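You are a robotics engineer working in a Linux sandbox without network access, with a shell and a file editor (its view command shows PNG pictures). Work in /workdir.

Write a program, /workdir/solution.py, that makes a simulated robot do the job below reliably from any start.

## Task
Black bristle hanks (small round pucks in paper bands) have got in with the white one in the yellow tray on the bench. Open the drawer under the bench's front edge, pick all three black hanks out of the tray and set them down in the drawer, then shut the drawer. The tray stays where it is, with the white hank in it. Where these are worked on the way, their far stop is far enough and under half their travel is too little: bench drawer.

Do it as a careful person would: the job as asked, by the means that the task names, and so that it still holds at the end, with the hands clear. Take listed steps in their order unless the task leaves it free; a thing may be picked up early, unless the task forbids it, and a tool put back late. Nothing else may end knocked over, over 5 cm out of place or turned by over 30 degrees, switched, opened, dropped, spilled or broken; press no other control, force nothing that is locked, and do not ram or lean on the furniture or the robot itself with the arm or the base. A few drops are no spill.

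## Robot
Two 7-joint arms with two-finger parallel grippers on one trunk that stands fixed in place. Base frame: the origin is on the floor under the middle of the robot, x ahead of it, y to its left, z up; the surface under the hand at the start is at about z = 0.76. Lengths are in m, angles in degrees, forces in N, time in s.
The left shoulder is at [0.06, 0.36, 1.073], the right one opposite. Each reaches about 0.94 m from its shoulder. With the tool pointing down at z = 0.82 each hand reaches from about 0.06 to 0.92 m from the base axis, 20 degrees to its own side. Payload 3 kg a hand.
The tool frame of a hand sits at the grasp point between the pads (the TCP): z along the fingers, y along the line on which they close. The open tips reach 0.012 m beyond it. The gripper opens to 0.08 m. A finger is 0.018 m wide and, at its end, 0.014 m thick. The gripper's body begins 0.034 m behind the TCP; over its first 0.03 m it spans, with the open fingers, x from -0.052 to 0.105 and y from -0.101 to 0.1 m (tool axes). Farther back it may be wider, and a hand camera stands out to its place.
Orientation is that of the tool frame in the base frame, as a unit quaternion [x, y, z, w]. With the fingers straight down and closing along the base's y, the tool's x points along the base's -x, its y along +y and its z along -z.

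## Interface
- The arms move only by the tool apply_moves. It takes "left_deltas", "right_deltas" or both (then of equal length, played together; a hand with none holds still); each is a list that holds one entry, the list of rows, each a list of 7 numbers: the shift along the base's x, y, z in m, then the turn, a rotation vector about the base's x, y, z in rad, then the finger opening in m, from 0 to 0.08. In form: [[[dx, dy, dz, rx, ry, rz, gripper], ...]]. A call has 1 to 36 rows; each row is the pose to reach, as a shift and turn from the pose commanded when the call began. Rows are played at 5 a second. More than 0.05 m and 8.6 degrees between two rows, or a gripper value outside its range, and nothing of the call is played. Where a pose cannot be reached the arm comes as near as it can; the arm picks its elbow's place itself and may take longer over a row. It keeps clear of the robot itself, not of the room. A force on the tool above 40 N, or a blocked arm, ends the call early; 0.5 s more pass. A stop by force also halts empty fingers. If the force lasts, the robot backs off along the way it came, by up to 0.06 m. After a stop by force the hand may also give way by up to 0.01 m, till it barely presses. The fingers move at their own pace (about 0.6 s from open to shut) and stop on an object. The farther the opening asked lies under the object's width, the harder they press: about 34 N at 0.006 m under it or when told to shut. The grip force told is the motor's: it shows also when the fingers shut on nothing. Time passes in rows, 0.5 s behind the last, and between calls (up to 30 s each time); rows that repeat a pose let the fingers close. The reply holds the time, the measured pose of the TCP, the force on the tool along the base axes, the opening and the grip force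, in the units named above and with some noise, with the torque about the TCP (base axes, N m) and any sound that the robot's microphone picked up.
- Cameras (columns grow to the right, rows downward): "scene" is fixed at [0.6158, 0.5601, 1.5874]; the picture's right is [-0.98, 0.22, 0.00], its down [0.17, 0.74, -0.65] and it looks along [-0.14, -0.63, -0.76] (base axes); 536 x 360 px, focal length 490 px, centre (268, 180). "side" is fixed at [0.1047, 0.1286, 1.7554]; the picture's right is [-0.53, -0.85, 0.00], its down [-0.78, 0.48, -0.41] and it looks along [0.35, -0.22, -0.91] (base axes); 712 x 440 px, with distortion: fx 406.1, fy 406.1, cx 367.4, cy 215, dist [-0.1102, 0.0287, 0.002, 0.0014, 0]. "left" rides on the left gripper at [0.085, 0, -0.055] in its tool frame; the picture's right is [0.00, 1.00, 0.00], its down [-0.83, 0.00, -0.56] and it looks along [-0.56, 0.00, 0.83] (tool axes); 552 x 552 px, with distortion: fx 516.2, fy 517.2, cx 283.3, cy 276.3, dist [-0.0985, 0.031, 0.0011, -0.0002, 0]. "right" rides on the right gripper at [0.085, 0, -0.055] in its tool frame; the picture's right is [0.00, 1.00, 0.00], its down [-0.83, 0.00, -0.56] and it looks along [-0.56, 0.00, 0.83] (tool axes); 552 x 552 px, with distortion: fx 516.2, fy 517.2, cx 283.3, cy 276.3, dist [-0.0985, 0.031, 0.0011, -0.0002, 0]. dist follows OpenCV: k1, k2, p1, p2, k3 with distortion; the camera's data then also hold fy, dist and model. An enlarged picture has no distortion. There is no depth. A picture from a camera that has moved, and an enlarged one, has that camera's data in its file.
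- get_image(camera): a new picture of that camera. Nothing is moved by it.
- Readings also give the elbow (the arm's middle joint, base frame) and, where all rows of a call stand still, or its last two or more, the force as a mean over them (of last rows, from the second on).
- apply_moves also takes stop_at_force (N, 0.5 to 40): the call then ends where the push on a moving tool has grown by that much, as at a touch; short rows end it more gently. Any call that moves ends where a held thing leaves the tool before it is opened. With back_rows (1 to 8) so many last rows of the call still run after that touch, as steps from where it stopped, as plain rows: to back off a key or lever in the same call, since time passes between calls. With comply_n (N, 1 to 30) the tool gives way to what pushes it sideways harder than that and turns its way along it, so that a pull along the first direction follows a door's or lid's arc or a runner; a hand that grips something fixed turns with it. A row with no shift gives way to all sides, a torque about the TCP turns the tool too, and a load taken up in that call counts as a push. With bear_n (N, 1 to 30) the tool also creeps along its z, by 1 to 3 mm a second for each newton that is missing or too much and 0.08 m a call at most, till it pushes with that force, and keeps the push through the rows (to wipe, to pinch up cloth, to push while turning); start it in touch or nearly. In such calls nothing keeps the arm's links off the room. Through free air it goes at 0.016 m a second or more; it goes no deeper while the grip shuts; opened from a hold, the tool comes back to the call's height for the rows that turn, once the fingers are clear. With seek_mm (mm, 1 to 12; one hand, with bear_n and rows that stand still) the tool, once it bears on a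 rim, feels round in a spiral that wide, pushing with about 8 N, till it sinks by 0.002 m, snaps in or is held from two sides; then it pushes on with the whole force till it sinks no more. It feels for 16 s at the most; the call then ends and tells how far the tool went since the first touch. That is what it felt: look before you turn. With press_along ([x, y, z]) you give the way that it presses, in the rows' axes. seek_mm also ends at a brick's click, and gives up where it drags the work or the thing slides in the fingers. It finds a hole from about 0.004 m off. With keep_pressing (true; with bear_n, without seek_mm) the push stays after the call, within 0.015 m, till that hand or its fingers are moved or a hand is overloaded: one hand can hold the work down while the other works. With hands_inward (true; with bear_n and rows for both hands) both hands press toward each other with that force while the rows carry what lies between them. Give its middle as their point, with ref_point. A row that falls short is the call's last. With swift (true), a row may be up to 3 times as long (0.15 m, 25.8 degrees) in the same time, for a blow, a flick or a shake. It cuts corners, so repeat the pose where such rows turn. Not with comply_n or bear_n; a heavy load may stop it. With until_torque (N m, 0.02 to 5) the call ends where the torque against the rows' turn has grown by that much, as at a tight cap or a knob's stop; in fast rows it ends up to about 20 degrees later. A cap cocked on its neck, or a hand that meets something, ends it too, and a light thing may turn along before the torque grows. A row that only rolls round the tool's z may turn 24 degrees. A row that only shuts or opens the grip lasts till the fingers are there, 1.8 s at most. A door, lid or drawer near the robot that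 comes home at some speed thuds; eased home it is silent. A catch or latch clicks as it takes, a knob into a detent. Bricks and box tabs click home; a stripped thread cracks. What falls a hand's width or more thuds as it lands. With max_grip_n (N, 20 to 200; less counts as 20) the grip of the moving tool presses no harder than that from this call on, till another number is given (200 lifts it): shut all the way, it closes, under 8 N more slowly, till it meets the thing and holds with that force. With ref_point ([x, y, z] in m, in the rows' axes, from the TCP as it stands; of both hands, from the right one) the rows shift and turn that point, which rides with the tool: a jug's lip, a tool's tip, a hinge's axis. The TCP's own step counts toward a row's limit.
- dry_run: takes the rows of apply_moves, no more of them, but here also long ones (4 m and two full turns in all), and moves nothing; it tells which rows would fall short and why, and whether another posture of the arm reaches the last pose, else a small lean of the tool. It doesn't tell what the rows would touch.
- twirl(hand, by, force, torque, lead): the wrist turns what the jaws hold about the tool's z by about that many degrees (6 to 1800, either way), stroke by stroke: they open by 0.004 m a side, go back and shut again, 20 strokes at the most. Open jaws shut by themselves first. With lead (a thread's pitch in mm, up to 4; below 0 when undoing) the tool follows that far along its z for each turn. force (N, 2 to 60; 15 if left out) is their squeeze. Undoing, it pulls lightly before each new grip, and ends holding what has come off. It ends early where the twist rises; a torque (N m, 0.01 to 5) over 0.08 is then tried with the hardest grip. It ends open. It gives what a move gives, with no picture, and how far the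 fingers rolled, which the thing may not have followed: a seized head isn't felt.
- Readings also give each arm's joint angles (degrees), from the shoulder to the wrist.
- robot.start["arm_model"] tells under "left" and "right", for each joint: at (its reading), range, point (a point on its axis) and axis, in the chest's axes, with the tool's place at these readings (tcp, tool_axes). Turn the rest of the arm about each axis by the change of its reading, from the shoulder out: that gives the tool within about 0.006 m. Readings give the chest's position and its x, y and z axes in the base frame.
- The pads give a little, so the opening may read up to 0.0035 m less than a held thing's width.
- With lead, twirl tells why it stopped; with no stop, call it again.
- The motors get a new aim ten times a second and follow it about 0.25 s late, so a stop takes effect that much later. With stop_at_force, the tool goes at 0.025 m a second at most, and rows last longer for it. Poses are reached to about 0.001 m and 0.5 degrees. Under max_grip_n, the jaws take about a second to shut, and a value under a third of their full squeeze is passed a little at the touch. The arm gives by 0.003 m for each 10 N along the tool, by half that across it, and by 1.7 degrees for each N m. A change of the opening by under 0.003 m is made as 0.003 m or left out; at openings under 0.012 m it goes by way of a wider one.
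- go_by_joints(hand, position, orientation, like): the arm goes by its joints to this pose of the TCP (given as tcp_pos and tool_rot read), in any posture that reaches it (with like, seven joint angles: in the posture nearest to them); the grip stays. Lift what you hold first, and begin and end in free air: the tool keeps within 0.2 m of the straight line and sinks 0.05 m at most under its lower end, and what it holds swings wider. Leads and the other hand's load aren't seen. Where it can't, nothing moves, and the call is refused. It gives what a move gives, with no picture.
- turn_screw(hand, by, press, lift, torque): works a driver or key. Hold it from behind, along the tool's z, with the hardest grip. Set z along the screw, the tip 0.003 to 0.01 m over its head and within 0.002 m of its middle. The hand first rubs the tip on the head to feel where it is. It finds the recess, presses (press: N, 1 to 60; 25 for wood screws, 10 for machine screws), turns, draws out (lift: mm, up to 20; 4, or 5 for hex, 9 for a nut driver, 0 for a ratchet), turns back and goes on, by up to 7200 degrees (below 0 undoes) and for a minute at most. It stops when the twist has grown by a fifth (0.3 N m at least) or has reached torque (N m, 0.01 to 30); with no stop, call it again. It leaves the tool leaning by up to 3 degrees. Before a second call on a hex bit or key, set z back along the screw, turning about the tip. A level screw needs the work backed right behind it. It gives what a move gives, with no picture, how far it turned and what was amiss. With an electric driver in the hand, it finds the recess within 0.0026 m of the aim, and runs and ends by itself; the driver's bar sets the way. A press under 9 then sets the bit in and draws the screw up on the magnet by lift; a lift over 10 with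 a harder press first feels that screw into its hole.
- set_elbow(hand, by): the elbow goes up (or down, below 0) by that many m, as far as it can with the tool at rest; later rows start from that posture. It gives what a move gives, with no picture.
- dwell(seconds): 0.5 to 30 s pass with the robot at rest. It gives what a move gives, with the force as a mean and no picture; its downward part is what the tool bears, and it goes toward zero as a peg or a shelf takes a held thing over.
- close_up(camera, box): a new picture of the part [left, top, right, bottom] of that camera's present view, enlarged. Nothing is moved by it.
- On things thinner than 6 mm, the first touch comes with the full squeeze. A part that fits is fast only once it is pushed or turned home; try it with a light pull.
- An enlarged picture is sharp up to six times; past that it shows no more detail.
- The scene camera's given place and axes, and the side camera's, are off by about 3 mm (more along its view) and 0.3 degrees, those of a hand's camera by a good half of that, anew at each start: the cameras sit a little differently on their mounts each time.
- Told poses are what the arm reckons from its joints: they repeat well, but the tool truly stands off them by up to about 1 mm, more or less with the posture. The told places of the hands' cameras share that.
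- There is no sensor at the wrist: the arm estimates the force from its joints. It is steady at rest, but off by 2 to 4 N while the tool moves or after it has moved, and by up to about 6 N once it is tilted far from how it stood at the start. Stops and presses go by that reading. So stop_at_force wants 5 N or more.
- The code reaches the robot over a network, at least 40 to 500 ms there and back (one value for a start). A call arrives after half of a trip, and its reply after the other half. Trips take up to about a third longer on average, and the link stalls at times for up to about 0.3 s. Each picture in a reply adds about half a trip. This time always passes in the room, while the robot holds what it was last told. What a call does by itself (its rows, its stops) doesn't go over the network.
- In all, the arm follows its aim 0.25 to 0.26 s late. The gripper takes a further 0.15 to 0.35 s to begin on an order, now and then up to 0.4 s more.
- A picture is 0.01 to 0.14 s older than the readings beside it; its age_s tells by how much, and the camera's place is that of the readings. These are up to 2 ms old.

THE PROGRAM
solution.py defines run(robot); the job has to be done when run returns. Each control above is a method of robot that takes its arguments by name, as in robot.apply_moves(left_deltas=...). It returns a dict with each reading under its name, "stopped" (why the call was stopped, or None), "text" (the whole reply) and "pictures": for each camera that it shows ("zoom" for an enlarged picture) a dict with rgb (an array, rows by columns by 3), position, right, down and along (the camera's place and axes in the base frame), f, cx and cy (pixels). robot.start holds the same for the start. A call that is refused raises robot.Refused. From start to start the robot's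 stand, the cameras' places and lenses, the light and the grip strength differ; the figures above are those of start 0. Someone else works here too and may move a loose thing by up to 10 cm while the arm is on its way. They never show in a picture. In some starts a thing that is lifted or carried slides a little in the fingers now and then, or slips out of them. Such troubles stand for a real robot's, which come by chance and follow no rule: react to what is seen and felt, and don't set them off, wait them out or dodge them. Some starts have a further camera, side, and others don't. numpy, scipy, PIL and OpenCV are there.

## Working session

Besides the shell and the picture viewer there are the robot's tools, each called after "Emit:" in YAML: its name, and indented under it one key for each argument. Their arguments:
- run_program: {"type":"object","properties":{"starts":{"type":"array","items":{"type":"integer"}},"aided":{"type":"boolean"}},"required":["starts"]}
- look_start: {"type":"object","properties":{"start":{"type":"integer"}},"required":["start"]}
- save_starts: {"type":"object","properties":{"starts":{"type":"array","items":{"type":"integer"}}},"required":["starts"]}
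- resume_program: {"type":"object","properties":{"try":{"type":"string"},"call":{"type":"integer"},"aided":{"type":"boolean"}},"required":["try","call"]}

Start 0 reads:
t: 0.0
left_tcp_pos: [0.5991, 0.1461, 1.0868]
left_tool_rot: [-0.001, 1.0, -0.001, 0.001]
left_wrist_force: [0.0, 0.0, 0.0]
left_ft_torque: [0.0, 0.0, 0.0]
left_width: 0.08
left_grip_force: 0.1
left_joint angles: [17.8, 4.8, 4.0, 110.2, -0.3, 65.0, 21.9]
left_elbow: [0.162, 0.3208, 1.381]
right_tcp_pos: [0.5943, -0.2642, 1.0519]
right_tool_rot: [0.001, 1.0, 0.001, -0.001]
right_wrist_force: [0.0, 0.0, 0.0]
right_ft_torque: [0.0, 0.0, 0.0]
right_width: 0.08
right_grip_force: 0.1
right_joint angles: [5.3, 0.3, 4.9, 121.1, 0.0, 58.7, 10.2]
right_elbow: [0.1431, -0.3447, 1.389]
chest position: [-0.0, -0.0, 1.0731]
chest axes: [[1.0, -0.0002, 0.0], [0.0002, 1.0, 0.0], [0.0, 0.0, 1.0]]
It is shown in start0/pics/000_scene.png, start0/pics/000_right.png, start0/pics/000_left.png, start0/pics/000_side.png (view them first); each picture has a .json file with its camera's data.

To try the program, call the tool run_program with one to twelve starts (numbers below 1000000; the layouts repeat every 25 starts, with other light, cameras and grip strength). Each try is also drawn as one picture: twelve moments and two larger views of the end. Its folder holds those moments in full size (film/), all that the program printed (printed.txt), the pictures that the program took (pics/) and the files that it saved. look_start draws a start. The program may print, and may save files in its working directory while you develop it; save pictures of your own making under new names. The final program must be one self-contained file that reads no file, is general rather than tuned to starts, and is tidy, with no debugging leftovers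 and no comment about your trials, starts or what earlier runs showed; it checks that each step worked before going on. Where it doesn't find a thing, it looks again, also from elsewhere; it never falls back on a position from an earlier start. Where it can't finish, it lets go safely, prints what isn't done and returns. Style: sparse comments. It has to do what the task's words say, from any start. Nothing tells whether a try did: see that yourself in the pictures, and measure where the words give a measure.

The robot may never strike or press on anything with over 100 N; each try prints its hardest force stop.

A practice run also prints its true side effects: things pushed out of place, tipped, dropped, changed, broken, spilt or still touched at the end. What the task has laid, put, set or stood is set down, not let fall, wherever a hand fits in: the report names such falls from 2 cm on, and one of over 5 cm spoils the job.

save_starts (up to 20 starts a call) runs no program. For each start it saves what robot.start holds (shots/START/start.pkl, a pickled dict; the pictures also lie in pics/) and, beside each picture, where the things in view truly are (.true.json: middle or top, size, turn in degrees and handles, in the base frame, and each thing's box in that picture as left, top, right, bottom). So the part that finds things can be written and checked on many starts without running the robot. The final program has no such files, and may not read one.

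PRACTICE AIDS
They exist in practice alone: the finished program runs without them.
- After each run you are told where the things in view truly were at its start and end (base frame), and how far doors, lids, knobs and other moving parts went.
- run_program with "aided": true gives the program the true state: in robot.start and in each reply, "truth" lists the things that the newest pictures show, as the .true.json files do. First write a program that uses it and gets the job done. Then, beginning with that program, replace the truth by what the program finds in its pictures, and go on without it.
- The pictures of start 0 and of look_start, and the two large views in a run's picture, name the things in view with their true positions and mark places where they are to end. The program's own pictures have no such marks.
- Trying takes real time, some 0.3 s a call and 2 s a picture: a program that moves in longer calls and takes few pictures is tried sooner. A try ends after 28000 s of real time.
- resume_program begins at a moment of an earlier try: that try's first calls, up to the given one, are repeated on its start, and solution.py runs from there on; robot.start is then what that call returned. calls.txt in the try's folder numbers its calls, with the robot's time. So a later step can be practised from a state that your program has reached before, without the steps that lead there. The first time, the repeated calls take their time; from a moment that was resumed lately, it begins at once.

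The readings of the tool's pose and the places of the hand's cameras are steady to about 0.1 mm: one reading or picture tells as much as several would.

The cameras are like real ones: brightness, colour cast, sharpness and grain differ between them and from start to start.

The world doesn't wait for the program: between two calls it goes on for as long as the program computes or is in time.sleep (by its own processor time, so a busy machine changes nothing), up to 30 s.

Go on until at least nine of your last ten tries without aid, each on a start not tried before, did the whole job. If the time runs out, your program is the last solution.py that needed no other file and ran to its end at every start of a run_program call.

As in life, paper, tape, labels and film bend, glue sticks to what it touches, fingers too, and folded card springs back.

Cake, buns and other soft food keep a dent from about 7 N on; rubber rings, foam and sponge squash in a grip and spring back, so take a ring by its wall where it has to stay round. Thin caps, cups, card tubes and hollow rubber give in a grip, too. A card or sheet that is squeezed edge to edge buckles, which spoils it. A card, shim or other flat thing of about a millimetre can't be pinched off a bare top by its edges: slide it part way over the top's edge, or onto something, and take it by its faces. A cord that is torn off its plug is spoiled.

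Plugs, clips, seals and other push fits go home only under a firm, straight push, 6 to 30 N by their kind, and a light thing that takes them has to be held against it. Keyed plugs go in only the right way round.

```bash
cd /workdir; ls -laR . | head -60; nproc; python3 -c "import cv2, numpy, scipy; print(cv2.__version__, numpy.__version__, scipy.__version__)"
```

```text
.:
total 16
drwxr-xr-x  4 agent agent 4096 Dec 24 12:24 .
drwxr-xr-x 22 root  root  4096 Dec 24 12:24 ..
drwxr-xr-x  2 agent agent 4096 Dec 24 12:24 pics
drwxr-xr-x  3 agent agent 4096 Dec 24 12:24 start0

./pics:
total 8
drwxr-xr-x 2 agent agent 4096 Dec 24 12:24 .
drwxr-xr-x 4 agent agent 4096 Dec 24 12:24 ..

./start0:
total 12
drwxr-xr-x 3 agent agent 4096 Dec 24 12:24 .
drwxr-xr-x 4 agent agent 4096 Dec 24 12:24 ..
drwxr-xr-x 2 agent agent 4096 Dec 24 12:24 pics

./start0/pics:
total 1456
drwxr-xr-x 2 agent agent   4096 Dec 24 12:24 .
drwxr-xr-x 3 agent agent   4096 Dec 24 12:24 ..
-rw-r--r-- 1 agent agent    273 Jan  1  1970 000_left.json
-rw-r--r-- 1 agent agent 378038 Jan  1  1970 000_left.png
-rw-r--r-- 1 agent agent    272 Jan  1  1970 000_right.json
-rw-r--r-- 1 agent agent 368684 Jan  1  1970 000_right.png
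-rw-r--r-- 1 agent agent    196 Jan  1  1970 000_scene.json
-rw-r--r-- 1 agent agent 262535 Jan  1  1970 000_scene.png
-rw-r--r-- 1 agent agent    275 Jan  1  1970 000_side.json
-rw-r--r-- 1 agent agent 445769 Jan  1  1970 000_side.png
2
4.12.0 2.3.5 1.16.1
```

View /workdir/start0/pics/000_scene.png

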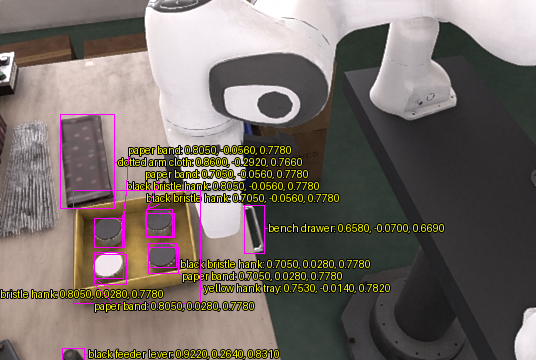

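View /workdir/start0/pics/000_right.png

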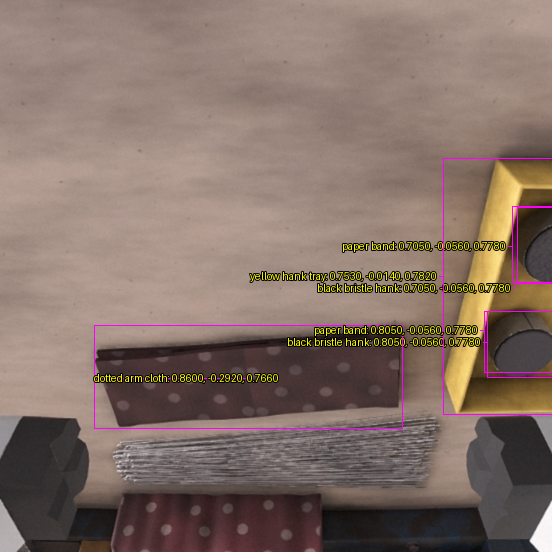

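View /workdir/start0/pics/000_left.png

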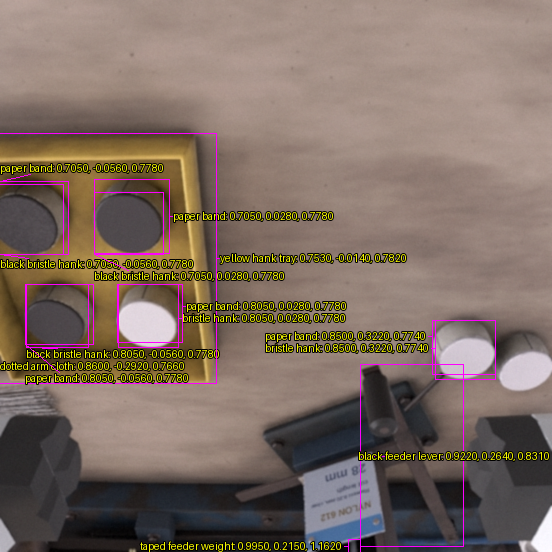

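View /workdir/start0/pics/000_side.png

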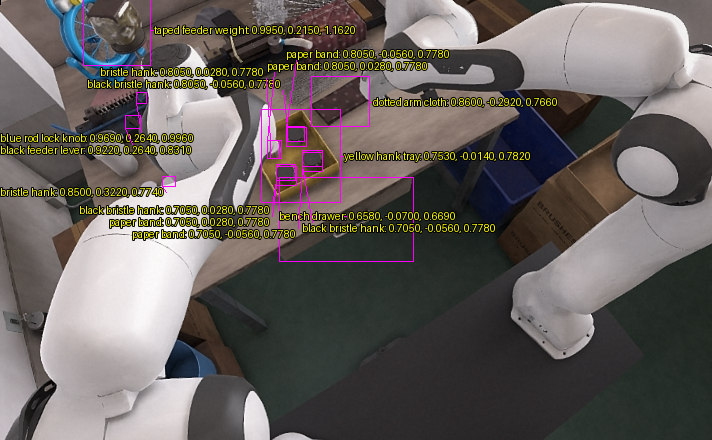

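Emit:
save_starts:
  starts: [0,1,2,3,4,5,6,7,8,9,10,11,12,13,14,15,16,17,18,19]

```text
shots/0: start.pkl, pics/000_scene.true.json, pics/000_right.true.json, pics/000_left.true.json, pics/000_side.true.json
shots/1: start.pkl, pics/000_scene.true.json, pics/000_right.true.json, pics/000_left.true.json, pics/000_side.true.json
shots/2: start.pkl, pics/000_scene.true.json, pics/000_right.true.json, pics/000_left.true.json, pics/000_side.true.json
shots/3: start.pkl, pics/000_scene.true.json, pics/000_right.true.json, pics/000_left.true.json, pics/000_side.true.json
shots/4: start.pkl, pics/000_scene.true.json, pics/000_right.true.json, pics/000_left.true.json, pics/000_side.true.json
shots/5: start.pkl, pics/000_scene.true.json, pics/000_right.true.json, pics/000_left.true.json, pics/000_side.true.json
shots/6: start.pkl, pics/000_scene.true.json, pics/000_right.true.json, pics/000_left.true.json, pics/000_side.true.json
shots/7: start.pkl, pics/000_scene.true.json, pics/000_right.true.json, pics/000_left.true.json, pics/000_side.true.json
shots/8: start.pkl, pics/000_scene.true.json, pics/000_right.true.json, pics/000_left.true.json, pics/000_side.true.json
shots/9: start.pkl, pics/000_scene.true.json, pics/000_right.true.json, pics/000_left.true.json, pics/000_side.true.json
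shots/10: start.pkl, pics/000_scene.true.json, pics/000_right.true.json, pics/000_left.true.json, pics/000_side.true.json
shots/11: start.pkl, pics/000_scene.true.json, pics/000_right.true.json, pics/000_left.true.json, pics/000_side.true.json
shots/12: start.pkl, pics/000_scene.true.json, pics/000_right.true.json, pics/000_left.true.json, pics/000_side.true.json
shots/13: start.pkl, pics/000_scene.true.json, pics/000_right.true.json, pics/000_left.true.json, pics/000_side.true.json
shots/14: start.pkl, pics/000_scene.true.json, pics/000_right.true.json, pics/000_left.true.json, pics/000_side.true.json
shots/15: start.pkl, pics/000_scene.true.json, pics/000_right.true.json, pics/000_left.true.json, pics/000_side.true.json
shots/16: start.pkl, pics/000_scene.true.json, pics/000_right.true.json, pics/000_left.true.json, pics/000_side.true.json
shots/17: start.pkl, pics/000_scene.true.json, pics/000_right.true.json, pics/000_left.true.json, pics/000_side.true.json
shots/18: start.pkl, pics/000_scene.true.json, pics/000_right.true.json, pics/000_left.true.json, pics/000_side.true.json
shots/19: start.pkl, pics/000_scene.true.json, pics/000_right.true.json, pics/000_left.true.json, pics/000_side.true.json
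```

```bash
cd /workdir; cat start0/pics/*.json; ls -R shots | head -40
```

```text
{"position": [0.5135, 0.1472, 1.1413], "right": [-0.0019, 1.0, 0.0007], "down": [0.8263, 0.0012, 0.5632], "along": [0.5632, 0.0016, -0.8263], "f": 516.2, "cx": 283.3, "cy": 276.3, "fy": 517.2, "dist": [-0.0985, 0.031, 0.0011, -0.0002, 0], "model": "radial", "age_s": 0.102}{"position": [0.5104, -0.264, 1.1062], "right": [0.0008, 1.0, 0.0026], "down": [0.8275, -0.0022, 0.5614], "along": [0.5614, 0.0017, -0.8275], "f": 516.2, "cx": 283.3, "cy": 276.3, "fy": 517.2, "dist": [-0.0985, 0.031, 0.0011, -0.0002, 0], "model": "radial", "age_s": 0.09}{"position": [0.6158, 0.5601, 1.5874], "right": [-0.9761, 0.2173, 0.0], "down": [0.1652, 0.7418, -0.6499], "along": [-0.1412, -0.6344, -0.76], "f": 490.2, "cx": 268.0, "cy": 180.0, "age_s": 0.101}{"position": [0.1047, 0.1286, 1.7554], "right": [-0.5255, -0.8508, 0.0], "down": [-0.7756, 0.4791, -0.4111], "along": [0.3497, -0.216, -0.9116], "f": 406.1, "cx": 367.4, "cy": 215.0, "fy": 406.1, "dist": [-0.1102, 0.0287, 0.002, 0.0014, 0], "model": "radial", "age_s": 0.116}shots:
0
1
10
11
12
13
14
15
16
17
18
19
2
3
4
5
6
7
8
9

shots/0:
pics
start.pkl

shots/0/pics:
000_left.json
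000_left.png
000_left.true.json
000_right.json
000_right.png
000_right.true.json
000_scene.json
000_scene.png
000_scene.true.json
000_side.json
000_side.png
000_side.true.json
```

Emit:
save_starts:
  starts: [20,21,22,23,24,25,26,27,28,29]

```text
shots/20: start.pkl, pics/000_scene.true.json, pics/000_right.true.json, pics/000_left.true.json, pics/000_side.true.json
shots/21: start.pkl, pics/000_scene.true.json, pics/000_right.true.json, pics/000_left.true.json, pics/000_side.true.json
shots/22: start.pkl, pics/000_scene.true.json, pics/000_right.true.json, pics/000_left.true.json, pics/000_side.true.json
shots/23: start.pkl, pics/000_scene.true.json, pics/000_right.true.json, pics/000_left.true.json, pics/000_side.true.json
shots/24: start.pkl, pics/000_scene.true.json, pics/000_right.true.json, pics/000_left.true.json, pics/000_side.true.json
shots/25: start.pkl, pics/000_scene.true.json, pics/000_right.true.json, pics/000_left.true.json, pics/000_side.true.json
shots/26: start.pkl, pics/000_scene.true.json, pics/000_right.true.json, pics/000_left.true.json, pics/000_side.true.json
shots/27: start.pkl, pics/000_scene.true.json, pics/000_right.true.json, pics/000_left.true.json, pics/000_side.true.json
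shots/28: start.pkl, pics/000_scene.true.json, pics/000_right.true.json, pics/000_left.true.json, pics/000_side.true.json
shots/29: start.pkl, pics/000_scene.true.json, pics/000_right.true.json, pics/000_left.true.json, pics/000_side.true.json
```

```bash
cd /workdir; for c in scene left side; do cat shots/0/pics/000_$c.true.json; echo; done; python3 -c "
import pickle
s=pickle.load(open('shots/0/start.pkl','rb'))
for k,v in s.items():
    if k=='pictures':
        for c,p in v.items(): print(c,{a:(b if a!='rgb' else b.shape) for a,b in p.items()})
    else: print(k,repr(v))
"
```

```text
{"time_s": 0.0, "things": [{"name": "bench drawer", "centre": [0.658, -0.07, 0.669], "handles": [[0.502, -0.07, 0.68]], "moves": "slides", "axis": [-1.0, 0.0, 0.0], "now": 0.0, "shut_open": [0.0, 0.25], "box": [244, 205, 264, 253]}, {"name": "black bristle hank", "centre": [0.705, -0.056, 0.778], "size": [0.052, 0.051, 0.028], "yaw": -90.0, "tilt": 0, "foot_top_z": [0.764, 0.792], "box": [146, 209, 172, 236]}, {"name": "black bristle hank", "centre": [0.705, 0.028, 0.778], "size": [0.052, 0.051, 0.028], "yaw": -90.0, "tilt": 0, "foot_top_z": [0.764, 0.792], "box": [148, 243, 176, 267]}, {"name": "black bristle hank", "centre": [0.805, -0.056, 0.778], "size": [0.052, 0.051, 0.028], "yaw": -90.0, "tilt": 0, "foot_top_z": [0.764, 0.792], "box": [94, 218, 122, 247]}, {"name": "paper band", "centre": [0.705, 0.028, 0.778], "size": [0.055, 0.054, 0.022], "yaw": -90.0, "tilt": 0, "foot_top_z": [0.767, 0.789], "box": [148, 247, 178, 273]}, {"name": "paper band", "centre": [0.705, -0.056, 0.778], "size": [0.055, 0.054, 0.022], "yaw": -90.0, "tilt": 0, "foot_top_z": [0.767, 0.789], "box": [145, 213, 174, 237]}, {"name": "yellow hank tray", "centre": [0.753, -0.014, 0.782], "size": [0.19, 0.22,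 0.045], "yaw": -90.0, "tilt": 0, "foot_top_z": [0.76, 0.805], "box": [73, 190, 200, 303]}, {"name": "bristle hank", "centre": [0.805, 0.028, 0.778], "size": [0.052, 0.051, 0.028], "yaw": -90.0, "tilt": 0, "foot_top_z": [0.764, 0.792], "box": [94, 252, 123, 278]}, {"name": "paper band", "centre": [0.805, 0.028, 0.778], "size": [0.055, 0.054, 0.022], "yaw": -90.0, "tilt": 0, "foot_top_z": [0.767, 0.789], "box": [94, 254, 126, 284]}, {"name": "dotted arm cloth", "centre": [0.86, -0.292, 0.766], "corners": [[0.921, -0.425, 0.763], [0.893, -0.15, 0.763], [0.797, -0.159, 0.763], [0.825, -0.431, 0.763]], "top_z": 0.771, "own_corners": [[0.797, -0.159, 0.763], [0.825, -0.431, 0.763], [0.83, -0.432, 0.769], [0.803, -0.161, 0.769]], "lies_open": 0.53, "box": [60, 114, 114, 208]}, {"name": "blue rod lock knob", "centre": [0.969, 0.264, 0.996], "handles": [[0.969, 0.264, 0.996]], "moves": "turns", "axis": [0.47, -0.88, 0.0], "pivot": [0.972, 0.259, 0.996], "now": -0.0, "shut_open": [0.0, 120.0]}, {"name": "paper band", "centre": [0.805, -0.056, 0.778], "size": [0.055, 0.054, 0.022], "yaw": -90.0, "tilt": 0, "foot_top_z": [0.767, 0.789], "box": [94, 218, 124, 247]}, {"name": "taped feeder weight", "centre": [0.995, 0.215, 1.162], "handles": [[0.995, 0.215, 1.158]], "moves": "slides", "axis": [0.0, 0.0, 1.0], "now": 0.0494, "shut_open": [0.05, 0.158]}, {"name": "black feeder lever", "centre": [0.922, 0.264, 0.831], "handles": [[0.842, 0.228, 0.85]], "moves": "turns", "axis": [0.0, 0.0, 1.0], "pivot": [1.112, 0.35, 0.818], "now": -0.0, "shut_open": [0.0, 8.0], "box": [62, 348, 84, 360]}, {"name": "bristle hank", "centre": [0.85, 0.322, 0.774], "size": [0.052, 0.051, 0.028], "yaw": -20.0, "tilt": 0, "foot_top_z": [0.76, 0.788]}, {"name": "paper band", "centre": [0.85, 0.322, 0.774], "size":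 [0.055, 0.054, 0.022], "yaw": -20.0, "tilt": 0, "foot_top_z": [0.763, 0.785]}]}
{"time_s": 0.0, "things": [{"name": "bench drawer", "centre": [0.658, -0.07, 0.669], "handles": [[0.502, -0.07, 0.68]], "moves": "slides", "axis": [-1.0, 0.0, 0.0], "now": 0.0, "shut_open": [0.0, 0.25]}, {"name": "black bristle hank", "centre": [0.705, -0.056, 0.778], "size": [0.052, 0.051, 0.028], "yaw": -90.0, "tilt": 0, "foot_top_z": [0.764, 0.792], "box": [-7, 184, 63, 254]}, {"name": "black bristle hank", "centre": [0.705, 0.028, 0.778], "size": [0.052, 0.051, 0.028], "yaw": -90.0, "tilt": 0, "foot_top_z": [0.764, 0.792], "box": [94, 192, 163, 254]}, {"name": "black bristle hank", "centre": [0.805, -0.056, 0.778], "size": [0.052, 0.051, 0.028], "yaw": -90.0, "tilt": 0, "foot_top_z": [0.764, 0.792], "box": [26, 284, 88, 347]}, {"name": "paper band", "centre": [0.705, 0.028, 0.778], "size": [0.055, 0.054, 0.022], "yaw": -90.0, "tilt": 0, "foot_top_z": [0.767, 0.789], "box": [94, 179, 169, 253]}, {"name": "paper band", "centre": [0.705, -0.056, 0.778], "size": [0.055, 0.054, 0.022], "yaw": -90.0, "tilt": 0, "foot_top_z": [0.767, 0.789], "box": [-7, 181, 68, 254]}, {"name": "yellow hank tray", "centre": [0.753, -0.014, 0.782], "size": [0.19, 0.22, 0.045], "yaw": -90.0, "tilt": 0, "foot_top_z": [0.76, 0.805], "box": [-6, 133, 216, 383]}, {"name": "bristle hank", "centre": [0.805, 0.028, 0.778], "size": [0.052, 0.051, 0.028], "yaw": -90.0, "tilt": 0, "foot_top_z": [0.764, 0.792], "box": [118, 284, 178, 347]}, {"name": "paper band", "centre": [0.805, 0.028, 0.778], "size": [0.055, 0.054, 0.022], "yaw": -90.0, "tilt": 0, "foot_top_z": [0.767, 0.789], "box": [117, 284, 182, 342]}, {"name": "dotted arm cloth", "centre": [0.86, -0.292, 0.766], "corners": [[0.921, -0.425, 0.763], [0.893, -0.15, 0.763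], [0.797, -0.159, 0.763], [0.825, -0.431, 0.763]], "top_z": 0.771, "own_corners": [[0.797, -0.159, 0.763], [0.825, -0.431, 0.763], [0.83, -0.432, 0.769], [0.803, -0.161, 0.769]], "lies_open": 0.53, "box": [-7, 359, -1, 377]}, {"name": "blue rod lock knob", "centre": [0.969, 0.264, 0.996], "handles": [[0.969, 0.264, 0.996]], "moves": "turns", "axis": [0.47, -0.88, 0.0], "pivot": [0.972, 0.259, 0.996], "now": -0.0, "shut_open": [0.0, 120.0]}, {"name": "paper band", "centre": [0.805, -0.056, 0.778], "size": [0.055, 0.054, 0.022], "yaw": -90.0, "tilt": 0, "foot_top_z": [0.767, 0.789], "box": [25, 284, 93, 344]}, {"name": "taped feeder weight", "centre": [0.995, 0.215, 1.162], "handles": [[0.995, 0.215, 1.158]], "moves": "slides", "axis": [0.0, 0.0, 1.0], "now": 0.0494, "shut_open": [0.05, 0.158], "box": [348, 539, 360, 568]}, {"name": "black feeder lever", "centre": [0.922, 0.264, 0.831], "handles": [[0.842, 0.228, 0.85]], "moves": "turns", "axis": [0.0, 0.0, 1.0], "pivot": [1.112, 0.35, 0.818], "now": -0.0, "shut_open": [0.0, 8.0], "box": [360, 364, 463, 546]}, {"name": "bristle hank", "centre": [0.85, 0.322, 0.774], "size": [0.052, 0.051, 0.028], "yaw": -20.0, "tilt": 0, "foot_top_z": [0.76, 0.788], "box": [435, 320, 495, 379]}, {"name": "paper band", "centre": [0.85, 0.322, 0.774], "size": [0.055, 0.054, 0.022], "yaw": -20.0, "tilt": 0, "foot_top_z": [0.763, 0.785], "box": [432, 320, 495, 374]}]}
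{"time_s": 0.0, "things": [{"name": "bench drawer", "centre": [0.658, -0.07, 0.669], "handles": [[0.502, -0.07, 0.68]], "moves": "slides", "axis": [-1.0, 0.0, 0.0], "now": 0.0, "shut_open": [0.0, 0.25], "box": [279, 177, 413, 261]}, {"name": "black bristle hank", "centre": [0.705, -0.056, 0.778], "size": [0.052, 0.051, 0.028], "yaw": -90.0, "tilt": 0, "foot_top_z": [0.764, 0.792], "box": [302, 150, 322, 166]}, {"name": "black bristle hank", "centre": [0.705, 0.028, 0.778], "size": [0.052, 0.051, 0.028], "yaw": -90.0, "tilt": 0, "foot_top_z": [0.764, 0.792], "box": [276, 164, 295, 180]}, {"name": "black bristle hank", "centre": [0.805, -0.056, 0.778], "size": [0.052, 0.051, 0.028], "yaw": -90.0, "tilt": 0, "foot_top_z": [0.764, 0.792], "box": [287, 126, 304, 141]}, {"name": "paper band", "centre": [0.705, 0.028, 0.778], "size": [0.055, 0.054, 0.022], "yaw": -90.0, "tilt": 0, "foot_top_z": [0.767, 0.789], "box": [276, 166, 296, 185]}, {"name": "paper band", "centre": [0.705, -0.056, 0.778], "size": [0.055, 0.054, 0.022], "yaw": -90.0, "tilt": 0, "foot_top_z": [0.767, 0.789], "box": [302, 152, 322, 171]}, {"name": "yellow hank tray", "centre": [0.753, -0.014, 0.782], "size": [0.19, 0.22, 0.045], "yaw": -90.0, "tilt": 0, "foot_top_z": [0.76, 0.805], "box": [261, 109, 340, 202]}, {"name": "bristle hank", "centre": [0.805, 0.028, 0.778], "size": [0.052, 0.051, 0.028], "yaw": -90.0, "tilt": 0, "foot_top_z": [0.764, 0.792], "box": [270, 140, 279, 158]}, {"name": "paper band", "centre": [0.805, 0.028, 0.778], "size": [0.055, 0.054, 0.022], "yaw": -90.0, "tilt": 0, "foot_top_z": [0.767, 0.789], "box": [267, 140, 281, 158]}, {"name": "dotted arm cloth", "centre": [0.86, -0.292, 0.766], "corners": [[0.921, -0.425, 0.763], [0.893, -0.15, 0.763], [0.797, -0.159, 0.763], [0.825, -0.431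, 0.763]], "top_z": 0.771, "own_corners": [[0.797, -0.159, 0.763], [0.825, -0.431, 0.763], [0.83, -0.432, 0.769], [0.803, -0.161, 0.769]], "lies_open": 0.53, "box": [311, 76, 369, 126]}, {"name": "blue rod lock knob", "centre": [0.969, 0.264, 0.996], "handles": [[0.969, 0.264, 0.996]], "moves": "turns", "axis": [0.47, -0.88, 0.0], "pivot": [0.972, 0.259, 0.996], "now": -0.0, "shut_open": [0.0, 120.0], "box": [136, 92, 146, 103]}, {"name": "paper band", "centre": [0.805, -0.056, 0.778], "size": [0.055, 0.054, 0.022], "yaw": -90.0, "tilt": 0, "foot_top_z": [0.767, 0.789], "box": [286, 127, 306, 146]}, {"name": "taped feeder weight", "centre": [0.995, 0.215, 1.162], "handles": [[0.995, 0.215, 1.158]], "moves": "slides", "axis": [0.0, 0.0, 1.0], "now": 0.0494, "shut_open": [0.05, 0.158], "box": [83, -8, 150, 65]}, {"name": "black feeder lever", "centre": [0.922, 0.264, 0.831], "handles": [[0.842, 0.228, 0.85]], "moves": "turns", "axis": [0.0, 0.0, 1.0], "pivot": [1.112, 0.35, 0.818], "now": -0.0, "shut_open": [0.0, 8.0], "box": [125, 115, 140, 128]}, {"name": "bristle hank", "centre": [0.85, 0.322, 0.774], "size": [0.052, 0.051, 0.028], "yaw": -20.0, "tilt": 0, "foot_top_z": [0.76, 0.788], "box": [162, 176, 175, 186]}, {"name": "paper band", "centre": [0.85, 0.322, 0.774], "size": [0.055, 0.054, 0.022], "yaw": -20.0, "tilt": 0, "foot_top_z": [0.763, 0.785]}]}
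stopped None
text 't: 0.0\nleft_tcp_pos: [0.5991, 0.1461, 1.0868]\nleft_tool_rot: [-0.001, 1.0, -0.001, 0.001]\nleft_wrist_force: [0.0, 0.0, 0.0]\nleft_ft_torque: [0.0, 0.0, 0.0]\nleft_width: 0.08\nleft_grip_force: 0.1\nleft_joint angles: [17.8, 4.8, 4.0, 110.2, -0.3, 65.0, 21.9]\nleft_elbow: [0.162, 0.3208, 1.381]\nright_tcp_pos: [0.5943, -0.2642, 1.0519]\nright_tool_rot: [0.001, 1.0, 0.001, -0.001]\nright_wrist_force: [0.0, 0.0, 0.0]\nright_ft_torque: [0.0, 0.0, 0.0]\nright_width: 0.08\nright_grip_force: 0.1\nright_joint angles: [5.3, 0.3, 4.9, 121.1, 0.0, 58.7, 10.2]\nright_elbow: [0.1431, -0.3447, 1.389]\nchest position: [-0.0, -0.0, 1.0731]\nchest axes: [[1.0, -0.0002, 0.0], [0.0002, 1.0, 0.0], [0.0, 0.0, 1.0]]'
t 0.0
left_tcp_pos [0.5991, 0.1461, 1.0868]
left_tool_rot [-0.001, 1.0, -0.001, 0.001]
left_wrist_force [0.0, 0.0, 0.0]
left_ft_torque [0.0, 0.0, 0.0]
left_width 0.08
left_grip_force 0.1
left_joint angles [17.8, 4.8, 4.0, 110.2, -0.3, 65.0, 21.9]
left_elbow [0.162, 0.3208, 1.381]
right_tcp_pos [0.5943, -0.2642, 1.0519]
right_tool_rot [0.001, 1.0, 0.001, -0.001]
right_wrist_force [0.0, 0.0, 0.0]
right_ft_torque [0.0, 0.0, 0.0]
right_width 0.08
right_grip_force 0.1
right_joint angles [5.3, 0.3, 4.9, 121.1, 0.0, 58.7, 10.2]
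right_elbow [0.1431, -0.3447, 1.389]
chest position [-0.0, -0.0, 1.0731]
chest axes [[1.0, -0.0002, 0.0], [0.0002, 1.0, 0.0], [0.0, 0.0, 1.0]]
scene {'position': array([0.6158, 0.5601, 1.5874]), 'right': array([-0.9761,  0.2173,  0.    ]), 'down': array([ 0.1652,  0.7418, -0.6499]), 'along': array([-0.1412, -0.6344, -0.76  ]), 'f': 490.2, 'cx': 268.0, 'cy': 180.0, 'age_s': 0.101, 'rgb': (360, 536, 3)}
right {'position': array([ 0.5104, -0.264 ,  1.1062]), 'right': array([8.0e-04, 1.0e+00, 2.6e-03]), 'down': array([ 0.8275, -0.0022,  0.5614]), 'along': array([ 0.5614,  0.0017, -0.8275]), 'f': 516.2, 'cx': 283.3, 'cy': 276.3, 'fy': 517.2, 'dist': array([-0.0985,  0.031 ,  0.0011, -0.0002,  0.    ]), 'model': 'radial', 'age_s': 0.09, 'rgb': (552, 552, 3)}
left {'position': array([0.5135, 0.1472, 1.1413]), 'right': array([-1.9e-03,  1.0e+00,  7.0e-04]), 'down': array([0.8263, 0.0012, 0.5632]), 'along': array([ 0.5632,  0.0016, -0.8263]), 'f': 516.2, 'cx': 283.3, 'cy': 276.3, 'fy': 517.2, 'dist': array([-0.0985,  0.031 ,  0.0011, -0.0002,  0.    ]), 'model': 'radial', 'age_s': 0.102, 'rgb': (552, 552, 3)}
side {'position': array([0.1047, 0.1286, 1.7554]), 'right': array([-0.5255, -0.8508,  0.    ]), 'down': array([-0.7756,  0.4791, -0.4111]), 'along': array([ 0.3497, -0.216 , -0.9116]), 'f': 406.1, 'cx': 367.4, 'cy': 215.0, 'fy': 406.1, 'dist': array([-0.1102,  0.0287,  0.002 ,  0.0014,  0.    ]), 'model': 'radial', 'age_s': 0.116, 'rgb': (440, 712, 3)}
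arm_model {'left': {'at': [17.75, 4.82, 4.0, 110.15, -0.34, 64.96, 21.95], 'range': [[-164.0, 164.0], [-99.0, 99.0], [-164.0, 164.0], [6.0, 174.0], [-164.0, 164.0], [-33.0, 179.0], [-209.0, 119.0]], 'point': [[0.06, 0.36, 0.0], [0.06, 0.36, 0.0], [0.0853, 0.3519, 0.3149], [0.1616, 0.3214, 0.308], [0.5172, 0.1791, 0.2207], [0.5172, 0.1791, 0.2207], [0.5989, 0.1462, 0.1138]], 'axis': [[0.0, 0.0, -1.0], [0.3049, 0.9524, 0.0], [-0.08, 0.0256, -0.9965], [0.3704, 0.9289, -0.0059], [-0.8412, 0.3381, 0.422], [0.3728, 0.9279, -0.0005], [-0.0011, 0.0009, 1.0]], 'slides': [False, False, False, False, False, False, False], 'tcp': [0.599, 0.1461, 0.0138], 'tool_axes': [[-1.0, -0.0011, -0.0011], [-0.0011, 1.0, -0.0009], [0.0011, -0.0009, -1.0]]}, 'right': {'at': [5.3, 0.31, 4.88, 121.08, 0.04, 58.66, 10.23], 'range': [[-164.0, 164.0], [-99.0, 99.0], [-164.0, 164.0], [6.0, 174.0], [-164.0, 164.0], [-33.0, 179.0], [-209.0, 119.0]], 'point': [[0.06, -0.36, 0.0], [0.06, -0.36, 0.0], [0.0617, -0.3598, 0.316], [0.1429, -0.3453, 0.3156], [0.5078, -0.2797, 0.186], [0.5078, -0.2797, 0.186], [0.5943, -0.264, 0.0789]], 'axis': [[0.0, 0.0, 1.0], [-0.0923, 0.9957, 0.0], [0.0054, 0.0005, 1.0], [-0.1768, 0.9843, 0.0005], [0.8401, 0.1511, -0.5209], [-0.1764, 0.9843, 0.0011], [-0.001, 0.0009, -1.0]], 'slides': [False, False, False, False, False, False, False], 'tcp': [0.5942, -0.2639, -0.0211], 'tool_axes': [[-1.0, 0.0012, 0.001], [0.0012, 1.0, 0.0009], [-0.001, 0.0009, -1.0]]}}
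```

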